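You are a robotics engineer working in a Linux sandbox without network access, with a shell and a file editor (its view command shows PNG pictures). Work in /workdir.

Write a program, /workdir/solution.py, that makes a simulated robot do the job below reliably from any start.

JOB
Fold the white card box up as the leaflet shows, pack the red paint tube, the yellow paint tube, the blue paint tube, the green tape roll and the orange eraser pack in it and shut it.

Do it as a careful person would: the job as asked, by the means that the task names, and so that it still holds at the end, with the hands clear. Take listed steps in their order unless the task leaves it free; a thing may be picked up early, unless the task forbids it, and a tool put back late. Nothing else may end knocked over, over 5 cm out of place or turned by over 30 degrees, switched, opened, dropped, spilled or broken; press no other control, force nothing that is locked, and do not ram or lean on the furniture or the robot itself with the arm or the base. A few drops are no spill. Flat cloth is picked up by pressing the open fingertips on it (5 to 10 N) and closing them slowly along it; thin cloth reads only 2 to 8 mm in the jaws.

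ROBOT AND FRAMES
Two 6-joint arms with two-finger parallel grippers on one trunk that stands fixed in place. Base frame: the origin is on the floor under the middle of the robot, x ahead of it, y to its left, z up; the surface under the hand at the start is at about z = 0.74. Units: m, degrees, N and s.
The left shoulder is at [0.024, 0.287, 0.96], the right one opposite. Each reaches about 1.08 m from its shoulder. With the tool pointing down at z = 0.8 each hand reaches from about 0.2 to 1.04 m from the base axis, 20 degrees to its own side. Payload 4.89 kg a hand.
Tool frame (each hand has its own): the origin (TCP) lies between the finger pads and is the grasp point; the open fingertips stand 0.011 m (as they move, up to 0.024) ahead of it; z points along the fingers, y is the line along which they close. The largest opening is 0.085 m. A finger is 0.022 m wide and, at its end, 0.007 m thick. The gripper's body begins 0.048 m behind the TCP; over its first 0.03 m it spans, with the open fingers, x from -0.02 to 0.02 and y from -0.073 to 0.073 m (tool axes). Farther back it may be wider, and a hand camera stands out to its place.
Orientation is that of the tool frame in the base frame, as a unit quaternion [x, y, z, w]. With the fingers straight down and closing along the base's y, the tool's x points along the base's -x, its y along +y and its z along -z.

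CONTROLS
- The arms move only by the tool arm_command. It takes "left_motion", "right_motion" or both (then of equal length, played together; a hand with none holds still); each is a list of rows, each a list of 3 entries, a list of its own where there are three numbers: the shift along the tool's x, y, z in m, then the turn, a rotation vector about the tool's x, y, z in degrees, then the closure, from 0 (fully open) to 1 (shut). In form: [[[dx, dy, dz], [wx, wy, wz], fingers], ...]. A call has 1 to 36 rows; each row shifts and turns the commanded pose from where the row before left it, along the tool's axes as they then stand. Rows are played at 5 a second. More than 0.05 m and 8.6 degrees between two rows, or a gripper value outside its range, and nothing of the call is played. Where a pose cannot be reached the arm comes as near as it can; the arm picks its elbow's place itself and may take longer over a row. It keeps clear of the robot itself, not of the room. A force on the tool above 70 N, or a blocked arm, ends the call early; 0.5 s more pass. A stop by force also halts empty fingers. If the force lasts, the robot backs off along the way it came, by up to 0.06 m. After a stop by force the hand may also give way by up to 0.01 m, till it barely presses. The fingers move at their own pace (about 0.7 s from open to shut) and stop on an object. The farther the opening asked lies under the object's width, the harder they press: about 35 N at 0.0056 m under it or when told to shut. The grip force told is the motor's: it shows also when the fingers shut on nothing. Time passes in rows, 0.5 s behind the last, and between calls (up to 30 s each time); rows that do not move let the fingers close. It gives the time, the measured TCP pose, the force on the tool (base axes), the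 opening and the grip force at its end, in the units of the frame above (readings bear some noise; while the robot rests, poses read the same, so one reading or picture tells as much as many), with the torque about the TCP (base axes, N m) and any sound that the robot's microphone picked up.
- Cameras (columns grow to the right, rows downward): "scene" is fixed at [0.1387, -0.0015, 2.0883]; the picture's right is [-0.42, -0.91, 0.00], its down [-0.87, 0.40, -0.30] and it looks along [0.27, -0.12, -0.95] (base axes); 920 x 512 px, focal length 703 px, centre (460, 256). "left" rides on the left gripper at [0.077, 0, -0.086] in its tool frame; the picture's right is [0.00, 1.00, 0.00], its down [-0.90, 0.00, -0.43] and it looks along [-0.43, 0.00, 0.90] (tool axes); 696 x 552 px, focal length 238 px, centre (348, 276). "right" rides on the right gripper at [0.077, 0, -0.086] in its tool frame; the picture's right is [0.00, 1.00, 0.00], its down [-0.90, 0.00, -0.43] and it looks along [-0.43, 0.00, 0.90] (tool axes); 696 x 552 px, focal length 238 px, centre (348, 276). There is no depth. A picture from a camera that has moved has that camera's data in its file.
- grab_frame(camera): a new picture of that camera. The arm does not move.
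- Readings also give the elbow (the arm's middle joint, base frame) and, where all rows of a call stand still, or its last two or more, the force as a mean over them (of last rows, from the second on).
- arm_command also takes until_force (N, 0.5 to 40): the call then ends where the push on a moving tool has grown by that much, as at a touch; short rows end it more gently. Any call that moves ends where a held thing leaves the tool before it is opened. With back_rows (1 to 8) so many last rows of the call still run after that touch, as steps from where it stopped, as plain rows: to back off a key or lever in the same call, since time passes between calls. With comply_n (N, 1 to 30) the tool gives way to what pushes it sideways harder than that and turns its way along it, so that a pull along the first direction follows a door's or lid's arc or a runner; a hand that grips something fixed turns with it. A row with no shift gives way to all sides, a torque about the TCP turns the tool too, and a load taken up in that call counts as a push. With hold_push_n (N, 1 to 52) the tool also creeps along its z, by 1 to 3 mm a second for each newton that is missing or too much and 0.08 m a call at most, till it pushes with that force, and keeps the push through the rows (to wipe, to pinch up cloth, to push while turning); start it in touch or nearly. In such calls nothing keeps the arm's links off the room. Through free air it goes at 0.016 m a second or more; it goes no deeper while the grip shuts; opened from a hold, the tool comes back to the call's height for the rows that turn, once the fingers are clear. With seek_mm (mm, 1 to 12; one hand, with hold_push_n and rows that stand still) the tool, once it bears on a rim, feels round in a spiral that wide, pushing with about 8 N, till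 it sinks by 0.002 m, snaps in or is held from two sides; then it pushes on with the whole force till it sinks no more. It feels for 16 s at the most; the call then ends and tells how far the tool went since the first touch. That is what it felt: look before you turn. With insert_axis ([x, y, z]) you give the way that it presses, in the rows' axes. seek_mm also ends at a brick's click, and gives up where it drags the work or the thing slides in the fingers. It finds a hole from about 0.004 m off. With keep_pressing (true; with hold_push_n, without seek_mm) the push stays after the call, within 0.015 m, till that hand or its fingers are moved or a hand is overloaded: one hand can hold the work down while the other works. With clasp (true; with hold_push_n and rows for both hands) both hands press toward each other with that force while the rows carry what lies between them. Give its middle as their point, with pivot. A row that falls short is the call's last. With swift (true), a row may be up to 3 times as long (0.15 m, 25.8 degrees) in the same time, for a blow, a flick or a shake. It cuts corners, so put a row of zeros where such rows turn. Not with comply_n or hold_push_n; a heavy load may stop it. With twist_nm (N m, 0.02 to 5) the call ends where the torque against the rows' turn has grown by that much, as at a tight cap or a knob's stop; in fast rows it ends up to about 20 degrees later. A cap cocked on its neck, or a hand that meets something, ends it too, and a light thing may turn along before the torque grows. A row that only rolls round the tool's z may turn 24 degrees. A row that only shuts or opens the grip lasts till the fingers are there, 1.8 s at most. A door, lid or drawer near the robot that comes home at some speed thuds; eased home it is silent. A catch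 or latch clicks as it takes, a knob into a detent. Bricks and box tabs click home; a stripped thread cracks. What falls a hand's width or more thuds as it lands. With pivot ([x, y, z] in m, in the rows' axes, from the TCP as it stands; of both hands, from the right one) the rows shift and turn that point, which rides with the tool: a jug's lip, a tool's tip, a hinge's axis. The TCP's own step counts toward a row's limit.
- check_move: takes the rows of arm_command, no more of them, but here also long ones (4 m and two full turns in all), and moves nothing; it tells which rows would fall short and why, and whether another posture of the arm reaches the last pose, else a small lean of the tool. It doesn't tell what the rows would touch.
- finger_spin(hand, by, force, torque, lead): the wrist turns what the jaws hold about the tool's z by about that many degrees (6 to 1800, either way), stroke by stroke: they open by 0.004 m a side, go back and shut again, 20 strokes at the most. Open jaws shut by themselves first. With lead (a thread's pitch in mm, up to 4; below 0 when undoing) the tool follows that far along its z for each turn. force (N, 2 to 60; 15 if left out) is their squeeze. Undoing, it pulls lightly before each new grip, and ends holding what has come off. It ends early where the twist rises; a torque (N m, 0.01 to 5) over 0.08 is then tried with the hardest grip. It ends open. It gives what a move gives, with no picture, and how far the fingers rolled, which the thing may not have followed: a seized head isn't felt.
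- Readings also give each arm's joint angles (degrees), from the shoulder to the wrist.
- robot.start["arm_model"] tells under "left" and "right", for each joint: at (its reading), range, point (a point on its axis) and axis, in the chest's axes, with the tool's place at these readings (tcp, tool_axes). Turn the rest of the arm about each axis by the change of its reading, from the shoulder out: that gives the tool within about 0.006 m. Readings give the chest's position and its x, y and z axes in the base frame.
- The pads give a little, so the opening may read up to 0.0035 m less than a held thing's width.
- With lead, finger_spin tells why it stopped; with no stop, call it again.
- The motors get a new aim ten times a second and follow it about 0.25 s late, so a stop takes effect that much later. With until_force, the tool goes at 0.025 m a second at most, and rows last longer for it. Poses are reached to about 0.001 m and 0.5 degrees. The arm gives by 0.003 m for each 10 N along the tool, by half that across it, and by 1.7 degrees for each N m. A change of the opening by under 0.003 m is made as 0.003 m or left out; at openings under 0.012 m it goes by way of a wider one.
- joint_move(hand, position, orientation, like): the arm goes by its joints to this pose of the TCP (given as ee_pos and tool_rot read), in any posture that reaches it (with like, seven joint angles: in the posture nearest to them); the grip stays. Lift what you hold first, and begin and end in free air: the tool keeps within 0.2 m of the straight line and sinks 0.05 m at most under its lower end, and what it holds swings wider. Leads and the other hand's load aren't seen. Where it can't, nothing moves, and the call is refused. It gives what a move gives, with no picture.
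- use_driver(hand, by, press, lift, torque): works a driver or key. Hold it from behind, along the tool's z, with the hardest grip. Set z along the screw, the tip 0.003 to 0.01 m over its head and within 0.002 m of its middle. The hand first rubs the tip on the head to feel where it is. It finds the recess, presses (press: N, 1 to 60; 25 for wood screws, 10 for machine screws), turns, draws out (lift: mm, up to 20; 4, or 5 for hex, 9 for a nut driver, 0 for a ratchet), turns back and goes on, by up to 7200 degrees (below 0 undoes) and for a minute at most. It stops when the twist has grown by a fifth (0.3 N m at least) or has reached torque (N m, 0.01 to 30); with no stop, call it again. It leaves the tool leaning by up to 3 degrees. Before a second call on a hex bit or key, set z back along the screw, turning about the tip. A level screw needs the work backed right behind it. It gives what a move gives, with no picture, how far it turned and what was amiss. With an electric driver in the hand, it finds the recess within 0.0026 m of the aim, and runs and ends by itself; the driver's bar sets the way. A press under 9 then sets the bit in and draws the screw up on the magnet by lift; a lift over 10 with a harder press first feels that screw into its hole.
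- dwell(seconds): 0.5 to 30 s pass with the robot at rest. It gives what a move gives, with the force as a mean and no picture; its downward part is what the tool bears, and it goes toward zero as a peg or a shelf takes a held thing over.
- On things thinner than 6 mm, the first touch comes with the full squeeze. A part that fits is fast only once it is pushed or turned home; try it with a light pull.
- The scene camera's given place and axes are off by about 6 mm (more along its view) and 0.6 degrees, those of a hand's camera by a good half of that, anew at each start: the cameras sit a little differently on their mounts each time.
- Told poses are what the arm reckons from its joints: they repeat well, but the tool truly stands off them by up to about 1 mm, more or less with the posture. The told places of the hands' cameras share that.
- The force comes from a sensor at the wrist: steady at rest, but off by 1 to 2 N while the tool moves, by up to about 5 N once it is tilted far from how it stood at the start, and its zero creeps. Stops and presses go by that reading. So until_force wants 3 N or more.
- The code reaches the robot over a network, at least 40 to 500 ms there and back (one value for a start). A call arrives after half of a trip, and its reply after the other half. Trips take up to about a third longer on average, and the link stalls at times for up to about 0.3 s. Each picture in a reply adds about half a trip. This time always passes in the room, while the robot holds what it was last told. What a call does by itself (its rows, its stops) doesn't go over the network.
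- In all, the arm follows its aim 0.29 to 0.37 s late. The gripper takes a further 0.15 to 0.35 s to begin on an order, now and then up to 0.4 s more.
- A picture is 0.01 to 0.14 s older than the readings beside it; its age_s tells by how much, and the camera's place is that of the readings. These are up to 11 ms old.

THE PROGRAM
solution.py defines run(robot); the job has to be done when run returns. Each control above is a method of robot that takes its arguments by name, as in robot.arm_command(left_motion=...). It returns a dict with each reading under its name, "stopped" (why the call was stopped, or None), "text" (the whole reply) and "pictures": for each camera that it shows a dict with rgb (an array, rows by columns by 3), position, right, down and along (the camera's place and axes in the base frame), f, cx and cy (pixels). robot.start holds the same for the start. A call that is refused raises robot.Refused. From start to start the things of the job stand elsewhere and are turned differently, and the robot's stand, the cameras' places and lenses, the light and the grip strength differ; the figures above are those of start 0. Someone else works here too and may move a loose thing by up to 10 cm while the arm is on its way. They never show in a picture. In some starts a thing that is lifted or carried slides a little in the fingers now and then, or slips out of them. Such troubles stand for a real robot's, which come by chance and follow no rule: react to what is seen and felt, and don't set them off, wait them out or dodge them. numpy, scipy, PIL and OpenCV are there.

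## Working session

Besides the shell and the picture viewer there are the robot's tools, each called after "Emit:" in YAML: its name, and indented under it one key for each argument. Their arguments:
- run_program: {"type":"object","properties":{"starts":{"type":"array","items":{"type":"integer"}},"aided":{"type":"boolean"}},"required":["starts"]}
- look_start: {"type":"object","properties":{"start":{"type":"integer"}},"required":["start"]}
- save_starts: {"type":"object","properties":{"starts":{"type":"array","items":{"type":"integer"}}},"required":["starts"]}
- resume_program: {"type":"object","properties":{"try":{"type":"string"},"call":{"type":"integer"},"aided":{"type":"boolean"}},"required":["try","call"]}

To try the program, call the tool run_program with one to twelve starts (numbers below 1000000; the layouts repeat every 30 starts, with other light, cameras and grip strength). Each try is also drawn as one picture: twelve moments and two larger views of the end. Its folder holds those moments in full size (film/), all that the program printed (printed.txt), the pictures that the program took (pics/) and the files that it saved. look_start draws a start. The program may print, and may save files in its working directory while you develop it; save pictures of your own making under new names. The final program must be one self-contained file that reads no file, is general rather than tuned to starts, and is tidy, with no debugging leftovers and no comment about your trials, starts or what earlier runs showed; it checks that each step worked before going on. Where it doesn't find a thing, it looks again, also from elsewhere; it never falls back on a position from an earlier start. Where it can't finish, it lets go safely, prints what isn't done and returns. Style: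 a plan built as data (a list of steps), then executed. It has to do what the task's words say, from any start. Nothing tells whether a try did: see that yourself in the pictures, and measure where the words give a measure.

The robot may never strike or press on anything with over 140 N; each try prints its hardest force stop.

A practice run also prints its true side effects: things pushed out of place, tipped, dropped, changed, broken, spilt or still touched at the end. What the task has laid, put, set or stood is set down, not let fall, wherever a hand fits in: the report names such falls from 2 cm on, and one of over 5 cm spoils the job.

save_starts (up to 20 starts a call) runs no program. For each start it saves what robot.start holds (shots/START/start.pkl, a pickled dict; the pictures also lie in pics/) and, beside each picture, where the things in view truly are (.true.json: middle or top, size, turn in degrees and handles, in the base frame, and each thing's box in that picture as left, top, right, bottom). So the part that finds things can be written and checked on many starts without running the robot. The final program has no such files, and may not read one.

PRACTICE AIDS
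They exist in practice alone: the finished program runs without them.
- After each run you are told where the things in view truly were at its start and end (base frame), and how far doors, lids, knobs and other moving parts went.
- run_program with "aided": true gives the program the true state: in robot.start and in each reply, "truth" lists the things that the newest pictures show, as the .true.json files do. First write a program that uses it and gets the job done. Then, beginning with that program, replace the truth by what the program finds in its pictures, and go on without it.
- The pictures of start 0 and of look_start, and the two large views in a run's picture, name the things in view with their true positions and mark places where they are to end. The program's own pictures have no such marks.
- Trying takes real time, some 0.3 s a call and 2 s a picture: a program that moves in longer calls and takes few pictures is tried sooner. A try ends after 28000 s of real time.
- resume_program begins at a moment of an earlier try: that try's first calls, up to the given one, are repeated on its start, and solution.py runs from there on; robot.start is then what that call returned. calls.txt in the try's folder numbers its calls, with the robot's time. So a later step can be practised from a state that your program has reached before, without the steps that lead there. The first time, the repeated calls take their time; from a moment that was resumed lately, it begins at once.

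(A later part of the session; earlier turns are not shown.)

View /workdir/pics/m.png

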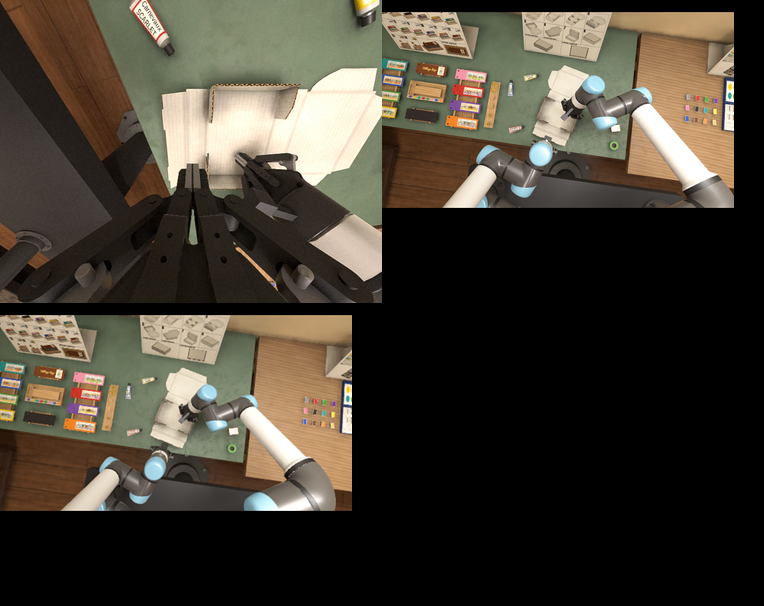

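```bash
cd /workdir; wc -l src/*.py
```

```text
  259 src/a_core.py
  345 src/b_sight.py
   16 src/build.py
  844 src/c_job.py
   17 src/collect.py
   55 src/d_plan.py
   60 src/z_dev.py
 1596 total
```

```bash
cd /workdir; cat src/a_core.py
```

```text
"""Folds a mailer box from its flat blank, packs five things in it and shuts it.

Lengths are in mm and angles in degrees. The box's own frame has its origin under the middle of
its floor, with x towards its right side and y towards its lid.
"""
from collections import namedtuple

import cv2
import numpy as np
from scipy.optimize import least_squares
from scipy.spatial import KDTree
from scipy.spatial.transform import Rotation

HANDS = ("left", "right")
AHEAD, LEFT, UP = np.eye(3)
SHOULDER = {"left": np.array([24.0, 287.0, 0.0]), "right": np.array([24.0, -287.0, 0.0])}
FULL_OPENING = 85.3
HALF_TIP = 11.0
FINGER = 6.7
ROLL_LIMIT = 160.0


class Setback(Exception):
    """A step did not have the effect that it should have."""


def require(condition, complaint):
    if not condition:
        raise Setback(complaint)


# ---------------------------------------------------------------------------------------- geometry

def vec(*parts):
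    return np.array(parts, float)


def unit(v):
    return np.asarray(v, float) / np.linalg.norm(v)


def sin(degrees):
    return np.sin(np.radians(degrees))


def cos(degrees):
    return np.cos(np.radians(degrees))


def wrap(degrees):
    return (degrees + 180.0) % 360.0 - 180.0


def heading(v):
    return np.degrees(np.arctan2(v[1], v[0]))


def level(degrees):
    return vec(cos(degrees), sin(degrees), 0)


def turn(axis, degrees):
    return Rotation.from_rotvec(unit(axis) * np.radians(degrees)).as_matrix()


def angle_between(a, b):
    return np.degrees(Rotation.from_matrix(a.T @ b).magnitude())


class Frame:
    """A place on the table and a turn about the vertical."""

    def __init__(self, origin, yaw):
        self.origin, self.yaw, self.R = np.asarray(origin, float), float(yaw), turn(UP, yaw)

    def at(self, x, y, z=0.0):
        return self.origin + self.along(x, y, z)

    def along(self, x, y, z=0.0):
        return self.R @ vec(x, y, z)

    def world(self, points):
        return self.origin + np.asarray(points, float) @ self.R.T

    def local(self, points):
        return (np.asarray(points, float) - self.origin) @ self.R

    def gap(self, other, reach):
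        """How far a point within `reach` of the origin may differ between the two frames."""
        return np.linalg.norm((self.origin - other.origin)[:2]) + reach * np.radians(abs(wrap(self.yaw - other.yaw)))


# -------------------------------------------------------------------------------------------- arms

Way = namedtuple("Way", "place axes opening")


def other(hand):
    return HANDS[hand == "left"]


def own_side(hand):
    return LEFT if hand == "left" else -LEFT


def aim(fingers, camera):
    """Tool axes with the fingers along one direction and the camera on the side of the other."""
    z = unit(fingers)
    x = unit(camera - z * np.dot(z, camera))
    return np.column_stack([x, np.cross(z, x), z])


def upright(camera):
    return aim(-UP, camera)


def leaning(away, lean, camera):
    return aim(-sin(lean) * away - cos(lean) * UP, camera)


def tip_length(opening):
    return 24.2 - 61.0 * (1 - np.sqrt(1 - ((opening / 2 - 5) / 61.0) ** 2))


def way(point, axes, opening=0.0, offset=(0.0, 0.0)):
    """The waypoint that puts a point of the fingertips' end plane on `point`."""
    return Way(point - axes @ vec(*offset, tip_length(opening)), axes, opening)


def touch(point, axes, toward):
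    """The waypoint that puts on `point` the corner of the shut fingertips that is foremost `toward`."""
    return way(point, axes, 0.0, np.sign(np.round(axes.T @ toward, 2))[:2] * (HALF_TIP, FINGER))


def shifted(waypoint, by):
    return waypoint._replace(place=waypoint.place + by)


def roll(hand, place, axes):
    """The last joint's angle: how far the camera stands round from facing the hand's shoulder."""
    camera = Rotation.align_vectors([-UP], [axes[:, 2]])[0].apply(axes[:, 0])
    return wrap(heading(camera) - heading(SHOULDER[hand] - place))


class Arms:
    """Both arms, driven through waypoints in the base frame."""

    def __init__(self, robot):
        self.robot, self.state, self.clicks = robot, robot.start, 0
        self.aimed = {hand: Way(*self.pose(hand), min(self.width(hand), FULL_OPENING)) for hand in HANDS}

    def pose(self, hand):
        return (1000 * np.array(self.state[hand + "_ee_pos"]),
                Rotation.from_quat(self.state[hand + "_tool_rot"]).as_matrix())

    def here(self, hand):
        return Way(*self.pose(hand), self.aimed[hand].opening)

    def tip(self, hand):
        place, axes = self.pose(hand)
        return place + axes[:, 2] * tip_length(self.width(hand))

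    def width(self, hand):
        return 1000 * self.state[hand + "_width"]

    def grips(self, hand):
        return self.state[hand + "_finger_force"] > 1.5

    def force(self, hand):
        return np.array(self.state[hand + "_contact_force"])

    def _take(self, reply):
        self.state = reply
        self.clicks += reply["text"].partition("heard")[2].partition("\n")[0].count("click")

    def wait(self, seconds):
        self._take(self.robot.dwell(seconds=seconds))

    def steady_force(self, hand, seconds=0.6):
        self.wait(seconds)
        return self.force(hand)

    def _rows(self, paths, speed, spin):
        now = {hand: self.aimed[hand] for hand in paths}
        rows = {hand: [] for hand in paths}
        for i in range(max(map(len, paths.values()))):
            goal = {hand: path[min(i, len(path) - 1)] for hand, path in paths.items()}
            count = max(int(np.ceil(max(5 * np.linalg.norm(goal[hand].place - now[hand].place) / speed,
                                        5 * angle_between(now[hand].axes, goal[hand].axes) / spin, 0.5)))
                        for hand in paths)
            for hand in paths:
                a, b = now[hand], goal[hand]
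                twist = Rotation.from_matrix(a.axes.T @ b.axes).as_rotvec()
                rows[hand] += [Way(a.place + (b.place - a.place) * t, a.axes @ Rotation.from_rotvec(twist * t).as_matrix(),
                                   a.opening + (b.opening - a.opening) * t) for t in np.arange(1, count + 1) / count]
            now = goal
        return rows

    def _play(self, rows, options):
        motion = {}
        for hand, ways in rows.items():
            motion[hand + "_motion"] = [
                [(a.axes.T @ (b.place - a.place) / 1000).tolist(),
                 Rotation.from_matrix(a.axes.T @ b.axes).as_rotvec(degrees=True).tolist(),
                 float(np.clip(1 - b.opening / FULL_OPENING, 0, 1))] for a, b in zip([self.aimed[hand]] + ways, ways)]
        self._take(self.robot.arm_command(**motion, **options))
        stop = self.state["stopped"] or ("out of reach" if "short by" in self.state["text"] else None)
        for hand, ways in rows.items():
            self.aimed[hand] = Way(*self.pose(hand), ways[-1].opening) if stop else ways[-1]
        return stop

    def _off_aim(self, hand):
        return np.linalg.norm(self.aimed[hand].place - self.pose(hand)[0])

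    def _lost_aim(self, hand):
        """Whether a hand stands farther off its aim than the force on it explains."""
        force = np.linalg.norm(self.force(hand))
        return self._off_aim(hand) > np.clip(force, 2, 3 + force / 2)

    def attempt(self, paths, speed=230.0, spin=42.0, loaded=False, **options):
        """Plays a path for each hand and tells why they stopped early, if they did.

        A free hand starts from where it is; a `loaded` one from the aim that it is pushed off.
        A stop also ends the push of a hand that stands still, so that push is taken up again."""
        for hand in paths:
            if self._lost_aim(hand) or not loaded and self._off_aim(hand) < 2:
                self.aimed[hand] = self.here(hand)
        rows = self._rows(paths, speed, spin)
        for first in range(0, max(map(len, rows.values())), 36):
            stop = self._play({hand: ways[first:first + 36] for hand, ways in rows.items()}, options)
            if stop:
                for hand in set(HANDS) - set(paths):
                    if self._lost_aim(hand):
                        note("restore", hand)  #DEV
                        self.attempt({hand: [self.aimed[hand]]}, speed=30)
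                return stop
        return None

    def move(self, paths, **options):
        """Plays the paths to their end. Card that slips from between the fingers is no reason to stop."""
        stop = self.attempt(paths, **options)
        if stop and "left the tool" in stop:
            nearest = {hand: int(np.argmin([np.linalg.norm(w.place - self.pose(hand)[0]) for w in path]))
                       for hand, path in paths.items()}
            stop = self.attempt({hand: path[nearest[hand]:] for hand, path in paths.items()}, **options)
        require(not stop, f"a move was stopped: {stop}")

    def route(self, hand, goal):
        """Two waypoints to `goal` that turn the wrist the way round that it can go."""
        place, axes = self.pose(hand)
        middle = (place + goal.place) / 2
        halfway = (roll(hand, place, axes) + roll(hand, goal.place, goal.axes)) / 2
        camera = level(heading(SHOULDER[hand] - middle) + halfway)
        return [Way(middle, aim(axes[:, 2] + goal.axes[:, 2], camera), goal.opening), goal]

    def travel(self, goals, **options):
        self.move({hand: self.route(hand, goal) for hand, goal in goals.items()}, **options)
```

```bash
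cd /workdir; sed -n 1,430p src/c_job.py
```

```text
# --------------------------------------------------------------------------------------------- job

HALF_CARD = CARD / 2
ARM_STIFFNESS = 3.0
BACK_HINGE = 69.0
BACK_LENGTH, LID_LENGTH, FLAP_LENGTH = 44.8, 128.2, 36.0
LID_UPRIGHT, LID_OPEN, LID_LOW = (62.0, 90.0), (47.0, 62.0), (22.0, 40.0)
SHAPE_MIDDLE = 104.0
OVER_THINGS, OVER_WALLS = 36.0, 72.0

# Where a hand takes the lid: so far to its own side, and with the fingertips so far beyond the flap's crease.
Pinch = namedtuple("Pinch", "offset beyond")
UNDER_FLAP, NEAR_WING, ON_FLAP = Pinch(17, -17), Pinch(-48, -17), Pinch(17, 10)

# Pairs of fingertip places and camera headings from which the hands overlook the table.
LOOKOUTS = [{"left": ((560, 280, 1070), 90), "right": ((560, -190, 1070), -90)},
            {"left": ((620, 180, 1040), 170), "right": ((620, -160, 1040), -170)},
            {"left": ((480, 330, 1000), 60), "right": ((480, -280, 1000), -60)}]


def along_lid(slopes, distance):
    """The y and z of a point that far along the lid, for these slopes of back wall and lid."""
    return vec(BACK_HINGE, HALF_CARD) + BACK_LENGTH * level(slopes[0])[:2] + distance * level(slopes[1])[:2]


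class Crease:
    """A crease whose panel lies towards `out`, and a shut hand that works on it from outside."""

    def __init__(self, hinge, out, camera):
        self.hinge, self.out, self.upright = hinge, out, upright(camera)
        self.nose = -(self.upright.T @ out)[:2] * (HALF_TIP, FINGER)

    def corner(self, reach, height, lean=0.0):
        """The fingertips' inner corner stands this far out from the crease and over it."""
        axes = turn(np.cross(UP, self.out), lean) @ self.upright
        return way(self.hinge + reach * self.out + height * UP, axes, 0.0, self.nose)

    def on_panel(self, angle, radius, lean):
        return self.corner(radius * cos(angle) + HALF_CARD * sin(angle),
                           radius * sin(angle) - HALF_CARD * cos(angle), lean)

    def carrying(self, angle, length):
        """The panel's far edge rides on the finger's flank; once the panel is steep, the fingertips are behind it."""
        lean = np.interp(angle, (10, 70), (0, 20))
        flank = max(angle, 90 - lean)
        return self.corner(length * cos(angle) - 18 * cos(flank), length * sin(angle) - 18 * sin(flank), lean)


class Job:
    """The steps of the job, and what is known of the table while they are done."""

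    def __init__(self, robot):
        self.robot, self.arms = robot, Arms(robot)
        self.mounts, self.tints = {hand: np.zeros(6) for hand in HANDS}, {}
        self.rims = dict(FLAT_RIMS)
        self.box = self.room = self.clutter = self.sides = self.holding = self.pinching = self.pinch = self.carrying = None
        self.places, self.ceiling = {}, 130.0
        DEV["job"] = self  #DEV

    # ----- looking

    def look(self, hand):
        self.arms.wait(0.5)
        picture = self.robot.grab_frame(camera=hand)["pictures"][hand]
        if hand not in self.tints:
            self.tints[hand] = table_tint(picture["rgb"])
        brink = 0.0 if self.room is None else self.room[0, 0]
        return View(picture, self.arms.width(hand), self.tints[hand], self.mounts[hand], brink)

    def bare(self, view, points):
        """Whether the table shows at or behind these points of the box's frame."""
        table, seen = view.read("table", self.box.world(points)[None])
        note("bare", seen.mean(), table[seen].mean()); note_box()  #DEV
        return seen.mean() > 0.2 and table[seen].mean() > 0.6

    def outline(self):
        return np.vstack(list(self.rims.values()))

    def lookouts(self):
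        """Yields the hands' pictures from more and more places over the table."""
        views = []
        for lookout in LOOKOUTS:
            self.fly({hand: way(vec(*place), upright(level(camera))) for hand, (place, camera) in lookout.items()})
            views += [self.look(hand) for hand in HANDS]
            yield views

    def find_blank(self):
        for views in self.lookouts():
            self.box = find_box(views, self.outline(), vec(580, 0), 320, range(0, 360, 4))
            if self.box:
                self.room, self.clutter = find_room(views, self.box)
                note("room", self.room.ravel()); note_box()  #DEV
                return
        raise Setback("the blank is not found")

    def find_things(self, names, strict=False):
        """Looks for things all over the table and tells which ones it did not find.

        A faint match counts only once there is no place left to look from, and never if `strict`."""
        missing, reach = list(names), np.ptp(self.room, axis=0) / 2 + 120
        for views in self.lookouts():
            for name in list(missing):
                place = find_thing(views, THINGS[name], self.room.mean(axis=0), reach, self.clutter,
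                                   strict or len(views) < len(HANDS) * len(LOOKOUTS))
                note_thing(name, place)  #DEV
                if place:
                    self.places[name] = place
                    missing.remove(name)
            if not missing:
                break
        return missing

    def find_in_box(self, names):
        """Looks into the box from up to three sides, since glare may hide a thing. Tells what it did not find."""
        missing = list(names)
        self.overlook("left")
        for x, y in ((0, -1), (-1, -0.5), (1, -1)):
            camera = unit(self.box.along(x, y))
            self.arms.travel({"left": way(self.box.at(0, 0, 125) - 20 * camera, upright(camera))})
            view = self.look("left")
            for name in list(missing):
                place = find_thing([view], THINGS[name], self.box.origin, 85)
                note_thing(name, place)  #DEV
                if place and self.in_box(place):
                    self.places[name] = place
                    missing.remove(name)
            if not missing:
                break
        return missing

    def sight_box(self, hand):
        """Takes the box's place anew from a hand's picture. Tells by how much it had changed, or None if it does not show."""
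        before, box = self.box, refit_box([self.look(hand)], self.outline(), self.box)
        self.box = box or before
        note("sight", box and round(box.gap(before, 100), 1), DEV["fit"]); note_box()  #DEV
        return box and box.gap(before, 100)

    def overlook(self, hand):
        """One hand looks down on the box. If it does not show, both hands search the table for it."""
        spot = self.box.at(0, 0, max(170, self.ceiling - 15))
        home = unit(SHOULDER[hand] - spot * (1, 1, 0))
        self.fly({hand: way(spot - 60 * home, upright(home)), other(hand): self.aside(other(hand))})
        if self.sight_box(hand) is None:
            box = next(filter(None, (refit_box(views, self.outline(), self.box) for views in self.lookouts())), None)
            require(box, "the box is not found")
            self.box = box

    def approach(self, hand, goals):
        """Flies to `goals()`, which go by the box's place, until `hand` sees that the box has stayed there."""
        for _ in range(3):
            self.fly(goals())
            moved = self.sight_box(hand)
            if moved is None:
                self.overlook(hand)
                break
            if moved < 8:
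                return
        self.fly(goals())

    def calibrate(self, hand):
        """Learns how a camera sits on its hand from pictures of the blank with the wrist turned three ways."""
        views = []
        for y, height, twist in ((-10, 190, -80), (50, 130, 0), (110, 190, 80)):
            spot = self.box.at(0, y, height)
            camera = level(heading(SHOULDER[hand] - spot) + twist * own_side(hand)[1])
            self.fly({hand: way(spot, upright(camera)), other(hand): self.aside(other(hand))})
            views.append(self.look(hand))
        box = fit_box(views, self.outline(), self.box, self.mounts[hand])
        note("mount", hand, np.round(self.mounts[hand], 2).tolist(), DEV["fit"])  #DEV
        singles = [box and fit_box([view], self.outline(), box) for view in views]
        if not all(single and single.gap(box, 100) < 1.5 for single in singles):
            self.mounts[hand][:] = 0
            raise Setback("the pictures of the blank disagree")
        self.box = box
        note_box()  #DEV

    # ----- moving about

    def aside(self, hand):
        return way(vec(400, 0, TABLE + 260) + 500 * own_side(hand), upright(-AHEAD))

    def raised(self, waypoint):
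        lack = TABLE + self.ceiling - waypoint.place[2]
        return shifted(waypoint, lack * UP) if lack > 10 else waypoint

    def way_out(self, hand):
        """Straight up; but from beside a hand that has the lid, back along the fingers."""
        start = self.arms.aimed[hand]
        lack = self.raised(start).place[2] - start.place[2]
        if self.pinching != other(hand):
            return [self.raised(start)]
        return [shifted(start, 20 * UP), shifted(start, 20 * UP + lack * start.axes[:, 2] / start.axes[2, 2])]

    def rise(self, hands=HANDS):
        """Lifts the hands off whatever they work on."""
        paths = {hand: self.way_out(hand) for hand, aim in self.arms.aimed.items()
                 if hand in hands and self.raised(aim) is not aim}
        if self.holding and self.holding[0] in hands:
            self.holding = None
        if paths:
            self.arms.move(paths, loaded=True)

    def fly(self, goals):
        """Takes hands to their goals high enough to clear the box."""
        self.rise(goals)
        self.arms.move({hand: self.arms.route(hand, self.raised(goal)) + [goal] for hand, goal in goals.items()})

    def hold(self, hand, spot, away, lean, brace, ready):
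        """`hand` presses the card down at a spot of the box; the other one goes to `ready()` and looks.

        The holding hand leans `away`, with its camera on top if the wrist can turn that way, and
        pushes sideways with the force `brace`, against what the other hand is going to do. A hand
        that has the lid keeps it, and with it the box in its place."""
        arms, worker = self.arms, other(hand)

        def over(height):
            point = self.box.at(*spot) + height * UP
            axes = leaning(away, lean, -away)
            return touch(point, axes if abs(roll(hand, point, axes)) < ROLL_LIMIT else leaning(away, lean, away), -UP)

        if self.holding == (hand, spot):
            self.fly({worker: ready()})
            return
        if self.pinching:
            self.fly({hand: shifted(over(230), 150 * away)})
        else:
            self.approach(worker, lambda: {hand: over(110), worker: ready()})
        arms.move({hand: [over(10)]})
        arms.move({hand: [over(-12)]}, speed=30)
        self.holding = hand, spot
        require(arms.force(hand)[2] > 15, "the holding hand met no card")
        arms.move({hand: [shifted(arms.aimed[hand], (arms.force(hand) + brace) * (1, 1, 0) / ARM_STIFFNESS)]}, loaded=True)
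        note("hold", hand, tip(hand))  #DEV
        require(self.pinching or (self.sight_box(worker) or 0) < 8, "the box slid away from the holding hand")

    def let_go(self):
        """Sets down what a hand still holds, opens the fingers a little and lifts both hands clear."""
        arms = self.arms
        if self.pinching and not self.holding:
            self.rise([other(self.pinching)])
            arms.attempt({self.pinching: [self.on_lid(self.pinching, LID_OPEN, self.pinch)]}, speed=80)
        for hand in HANDS:
            if arms.width(hand) > 1 and arms.aimed[hand].opening < arms.width(hand) - 1:
                if hand == self.carrying:
                    arms.attempt({hand: [shifted(arms.here(hand), (TABLE + 2 - arms.tip(hand)[2]) * UP)]}, until_force=4)
                arms.attempt({hand: [arms.here(hand)._replace(opening=arms.width(hand) + 10)] * 5})
        self.carrying = self.pinching = None
        for hand in sorted(HANDS, key=lambda hand: -arms.tip(hand)[2]):
            if arms.attempt({hand: [self.raised(arms.aimed[hand])]}, loaded=True):
                arms.attempt({other(hand): [self.raised(arms.aimed[other(hand)])]
                              + arms.route(other(hand), self.aside(other(hand)))}, loaded=True)
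                arms.attempt({hand: [self.raised(arms.aimed[hand])]}, loaded=True)
        self.holding = None

    def lean_for(self, hand, away):
        """The direction nearest to `away` in which a hand can lean without getting in the other's way."""
        side = heading(own_side(hand))
        return level(side + np.clip(wrap(heading(away) - side), -45, 45))

    # ----- making room

    def cramped(self, box, sides, front):
        """By how much the table or the free room falls short for folding these parts at this place."""
        on_table, clear = [(x, y, 0) for x in (-96, 96) for y in (-69, 69)], list(BLANK + (0, 0, 0))
        for side in sides:
            on_table += [(side * 158, y, 0) for y in (-10, 10)]
            clear += [(side * x, y, 0) for x, span in ((255, 45), (205, 135)) for y in (-span, span)]
        if front:
            on_table += [(x, -176, 0) for x in (-12, 12)]
            clear += [(x, -255, 0) for x in (-70, 70)]
        near = np.maximum(self.room[0], (320, -np.inf))
        return max(0, (near - box.world(on_table)[:, :2]).max(), (box.world(clear)[:, :2] + 12 - self.room[1]).max())

    def working_place(self):
        """The nearest place where the blank has room for all its folds."""
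        places = [Frame(origin, self.box.yaw) for origin in grid_round(self.box.origin, 150, 6.0).reshape(-1, 3)]
        return min(places, key=lambda box: 30 * self.cramped(box, (-1, 1), True) + box.gap(self.box, 0))

    def lid_place(self):
        """Where both hands can work on the lid: at the table's near edge, with the lid pointing away."""
        (near, right), (far, left) = self.room
        x = max(near + 85, min(far - 380, 450))
        y = np.clip((right + left) / 2 - 30, -70, np.interp(x, (500, 580), (60, -20)))
        return Frame(vec(x, np.clip(y, right + 200, left - 230), TABLE), -90)

    def way_to_lid_place(self, box):
        """The tray's places from `box` on: it slides over, then turns about the middle of its outline."""
        goal = self.lid_place()
        yaws = np.linspace(box.yaw, box.yaw + wrap(goal.yaw - box.yaw), 13)
        places = [Frame(goal.at(0, SHAPE_MIDDLE) - turn(UP, yaw) @ vec(0, SHAPE_MIDDLE, 0), yaw) for yaw in yaws]
        return [Frame(origin, box.yaw) for origin in np.linspace(box.origin, places[0].origin, 8)] + places[1:]

    def outlines_to_come(self):
        """Where the box and the hands that fold it still have to go."""
        work, outlines = self.box, [self.lid_place().world(oblong(-180, 180, -200, 600))]
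        if "front" in self.rims:
            work = self.working_place()
            outlines += [Frame(origin, work.yaw).world(outline) for origin in np.linspace(self.box.origin, work.origin, 12)
                         for outline in (BLANK, oblong(-176, 176, -14, 14), oblong(-40, 40, -200, 0))]
        return outlines + [box.world(OPEN_BOX) for box in self.way_to_lid_place(work)]

    def clear_way(self):
        """Sets aside the things that lie on the blank or in the way of the folding."""
        self.places.clear()
        self.find_things(THINGS)
        grid = grid_round(self.room.mean(axis=0), (self.room[1] - self.room[0]) / 2, 3.0)
        busy = np.zeros(grid.shape[:2], np.uint8)
        for outline in self.outlines_to_come():
            stamp(busy, grid, outline)
        for name in list(self.places):
            masks = {key: np.zeros_like(busy) for key in self.places}
            for key, place in self.places.items():
                stamp(masks[key], grid, footprint(THINGS[key], place, 6))
            if (masks.pop(name) & busy).any():
                free = np.pad(1 - np.max([busy, *masks.values()], axis=0), 1)
                clearance = 3.0 * cv2.distanceTransform(free, cv2.DIST_L2, 5)[1:-1, 1:-1]
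                cost = np.linalg.norm(grid - self.places[name].origin, axis=2) - 30 * np.minimum(clearance, 62)
                spot = grid[np.unravel_index(cost.argmin(), cost.shape)]
                hand = self.hand_for((spot + self.places[name].origin) / 2)
                yaw = self.pick(hand, name)
                self.put(hand, name, Frame(spot, yaw))

    def drag(self, hand, spot, along, goals):
        """Pinches a standing wall that runs `along` at a spot of the box, and slides the box through `goals`."""
        arms = self.arms

        def pinching(box, height=0.0, opening=5.0):
            return way(box.at(*spot) + height * UP, upright(box.along(*along)), opening)

        self.approach(hand, lambda: {hand: pinching(self.box, 110, 28), other(hand): self.aside(other(hand))})
        arms.move({hand: [pinching(self.box, 30, 28)]})
        require(not arms.attempt({hand: [pinching(self.box, 0, 28)]}, until_force=5), "a finger landed on the wall")
        arms.move({hand: [pinching(self.box, 0, 0 if "front" in self.rims else 5)] * 6})
        note("pinch", tip(hand))  #DEV
        require(arms.width(hand) > 1, "the wall is not between the fingers")
        opening = arms.aimed[hand].opening
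        arms.move({hand: [pinching(box, 0, opening) for box in goals(self.box)]}, speed=90, spin=25, loaded=True)
        self.box = goals(self.box)[-1]
        arms.move({hand: [pinching(self.box, 0, 28)] * 5 + [pinching(self.box, 110, 28)]}, loaded=True)
        if self.sight_box(hand) is None:
            self.overlook(hand)

    def shift_blank(self):
        """Pulls the blank by its standing side to where the other folds have room."""
        if self.cramped(self.box, (-1, 1), True) > 3:
            side, goal = self.sides[0], self.working_place()
            if goal.gap(self.box, 0) > 3:
                hand = self.side_hand(side)
                along = min(((0, 1), (0, -1)), key=lambda d: abs(roll(hand, self.box.origin, upright(self.box.along(*d)))))
                self.drag(hand, (side * 95.5, 0, 30), along, lambda box: [Frame(goal.origin, box.yaw)])
                require(self.box.gap(goal, 0) < 15, "the blank did not follow the hand")

    def square_up(self):
        """Slides the tray by its front wall to the place for the lid's folds."""
        def twist(choice):
            return max(abs(roll(choice[0], box.at(0, FRONT_MIDDLE), upright(box.along(choice[1], 0))))
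                       for box in self.way_to_lid_place(self.box))

        hand, camera = min(((hand, camera) for hand in HANDS for camera in (-1, 1)), key=twist)
        self.drag(hand, (0, FRONT_MIDDLE, 30), (camera, 0), self.way_to_lid_place)
        require(self.box.gap(self.lid_place(), 100) < 25, "the tray did not follow the hand")

    # ----- folding

    def feel_edge(self, hand, crease, length):
        """Slides a fingertip over the table against a panel's edge and corrects the crease's place by it."""
        arms = self.arms
        arms.move({hand: arms.route(hand, crease.corner(length + 7, 90)) + [crease.corner(length + 7, 5)]})
        arms.move({hand: [crease.corner(length + 6, -2)]}, speed=20)
        for reach in length - np.arange(3.5, 13, 3):
            arms.move({hand: [crease.corner(reach, -2)]}, speed=20, loaded=True)
            note("feel", round(length - reach, 1), tip(hand))  #DEV
            if arms.force(hand) @ crease.out > 5:
                crease.hinge = crease.hinge + crease.out * (crease.out @ (arms.pose(hand)[0] - crease.corner(length, -2).place))
                note("hinge", self.box.local(crease.hinge))  #DEV
                return True
        return False

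    def lift_edge(self, hand, crease, length, preloads, angle):
        """Presses a fingertip against a flat panel's edge and lifts it by friction. Tells whether it met the edge.

        Only a short panel bears on the finger hard enough to be felt."""
        for _ in range(3):
            if not self.feel_edge(hand, crease, length):
                return False
            arc = [crease.on_panel(*point) for point in np.linspace((0, length - preloads[0], 0), (angle, length - preloads[1], 9), 7)]
            self.arms.move({hand: [crease.corner(length - preloads[0], -2)] * 2 + arc[1:] + arc[-1:] * 6},
                           speed=20, loaded=True)
            note("first", tip(hand)); note_box()  #DEV
            if length > WALL_TOP or self.arms.force(hand) @ crease.out > 2.5:
                return True
        raise Setback("the edge slips off the finger")

    def pry(self, hand, crease, length, preloads, sag=0.0):
        """Raises a flat panel by its edge: a first lift leaves it ajar, a second one gets under it.

        A panel with creases of its own comes short by `sag` on the way."""
        arms = self.arms
        if self.lift_edge(hand, crease, length, preloads, 28):
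            arms.move({hand: [crease.on_panel(28, length + 4, 9), crease.corner(length + 5, 1)]}, speed=30, loaded=True)
        arc = [crease.on_panel(angle, length - 4 - sag * sin(2 * angle), min(angle, 20)) for angle in range(3, 46, 3)]
        arms.move({hand: [crease.corner(length + 3, -2)] + [crease.corner(length - 4, -2)] * 2 + arc}, speed=25)
        note("second", tip(hand)); note_box()  #DEV

    def overfold(self, hand, crease, radius, angle):
        """Bends a raised panel so far that it springs back to where it should stand."""
        arms = self.arms
        arc = [crease.on_panel(a, radius, np.clip(160 - a, 0, 20)) for a in np.linspace(70, angle, 12)]
        arms.move({hand: arc}, speed=40, loaded=True)
        pushed = arms.steady_force(hand, 6)
        note("over", tip(hand)); note_box()  #DEV
        arms.move({hand: arc[::-2] + [crease.on_panel(55, radius + 25, 20), crease.corner(radius + 15, 75, 10)]},
                  speed=60, loaded=True)
        resistance = (pushed - arms.steady_force(hand)) @ (sin(angle) * crease.out - cos(angle) * UP)
        note("resistance", round(resistance, 1)); note_box()  #DEV
        require(resistance > 1.2, "the panel slipped off the finger")

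    def side_hand(self, side):
        out = self.box.along(side, 0)
        hand = self.hand_for(self.box.origin + out)
        return hand if abs(roll(hand, self.box.at(side * 120, 0), upright(out))) < ROLL_LIMIT else other(hand)

    def hold_floor(self, side, ready):
        holder = other(self.side_hand(side))
        self.hold(holder, (-side * 25, 0, CARD), self.lean_for(holder, self.box.along(-side, 0)), 35,
                  self.box.along(5 * side, 0), ready)

    def raise_side(self, order):
```

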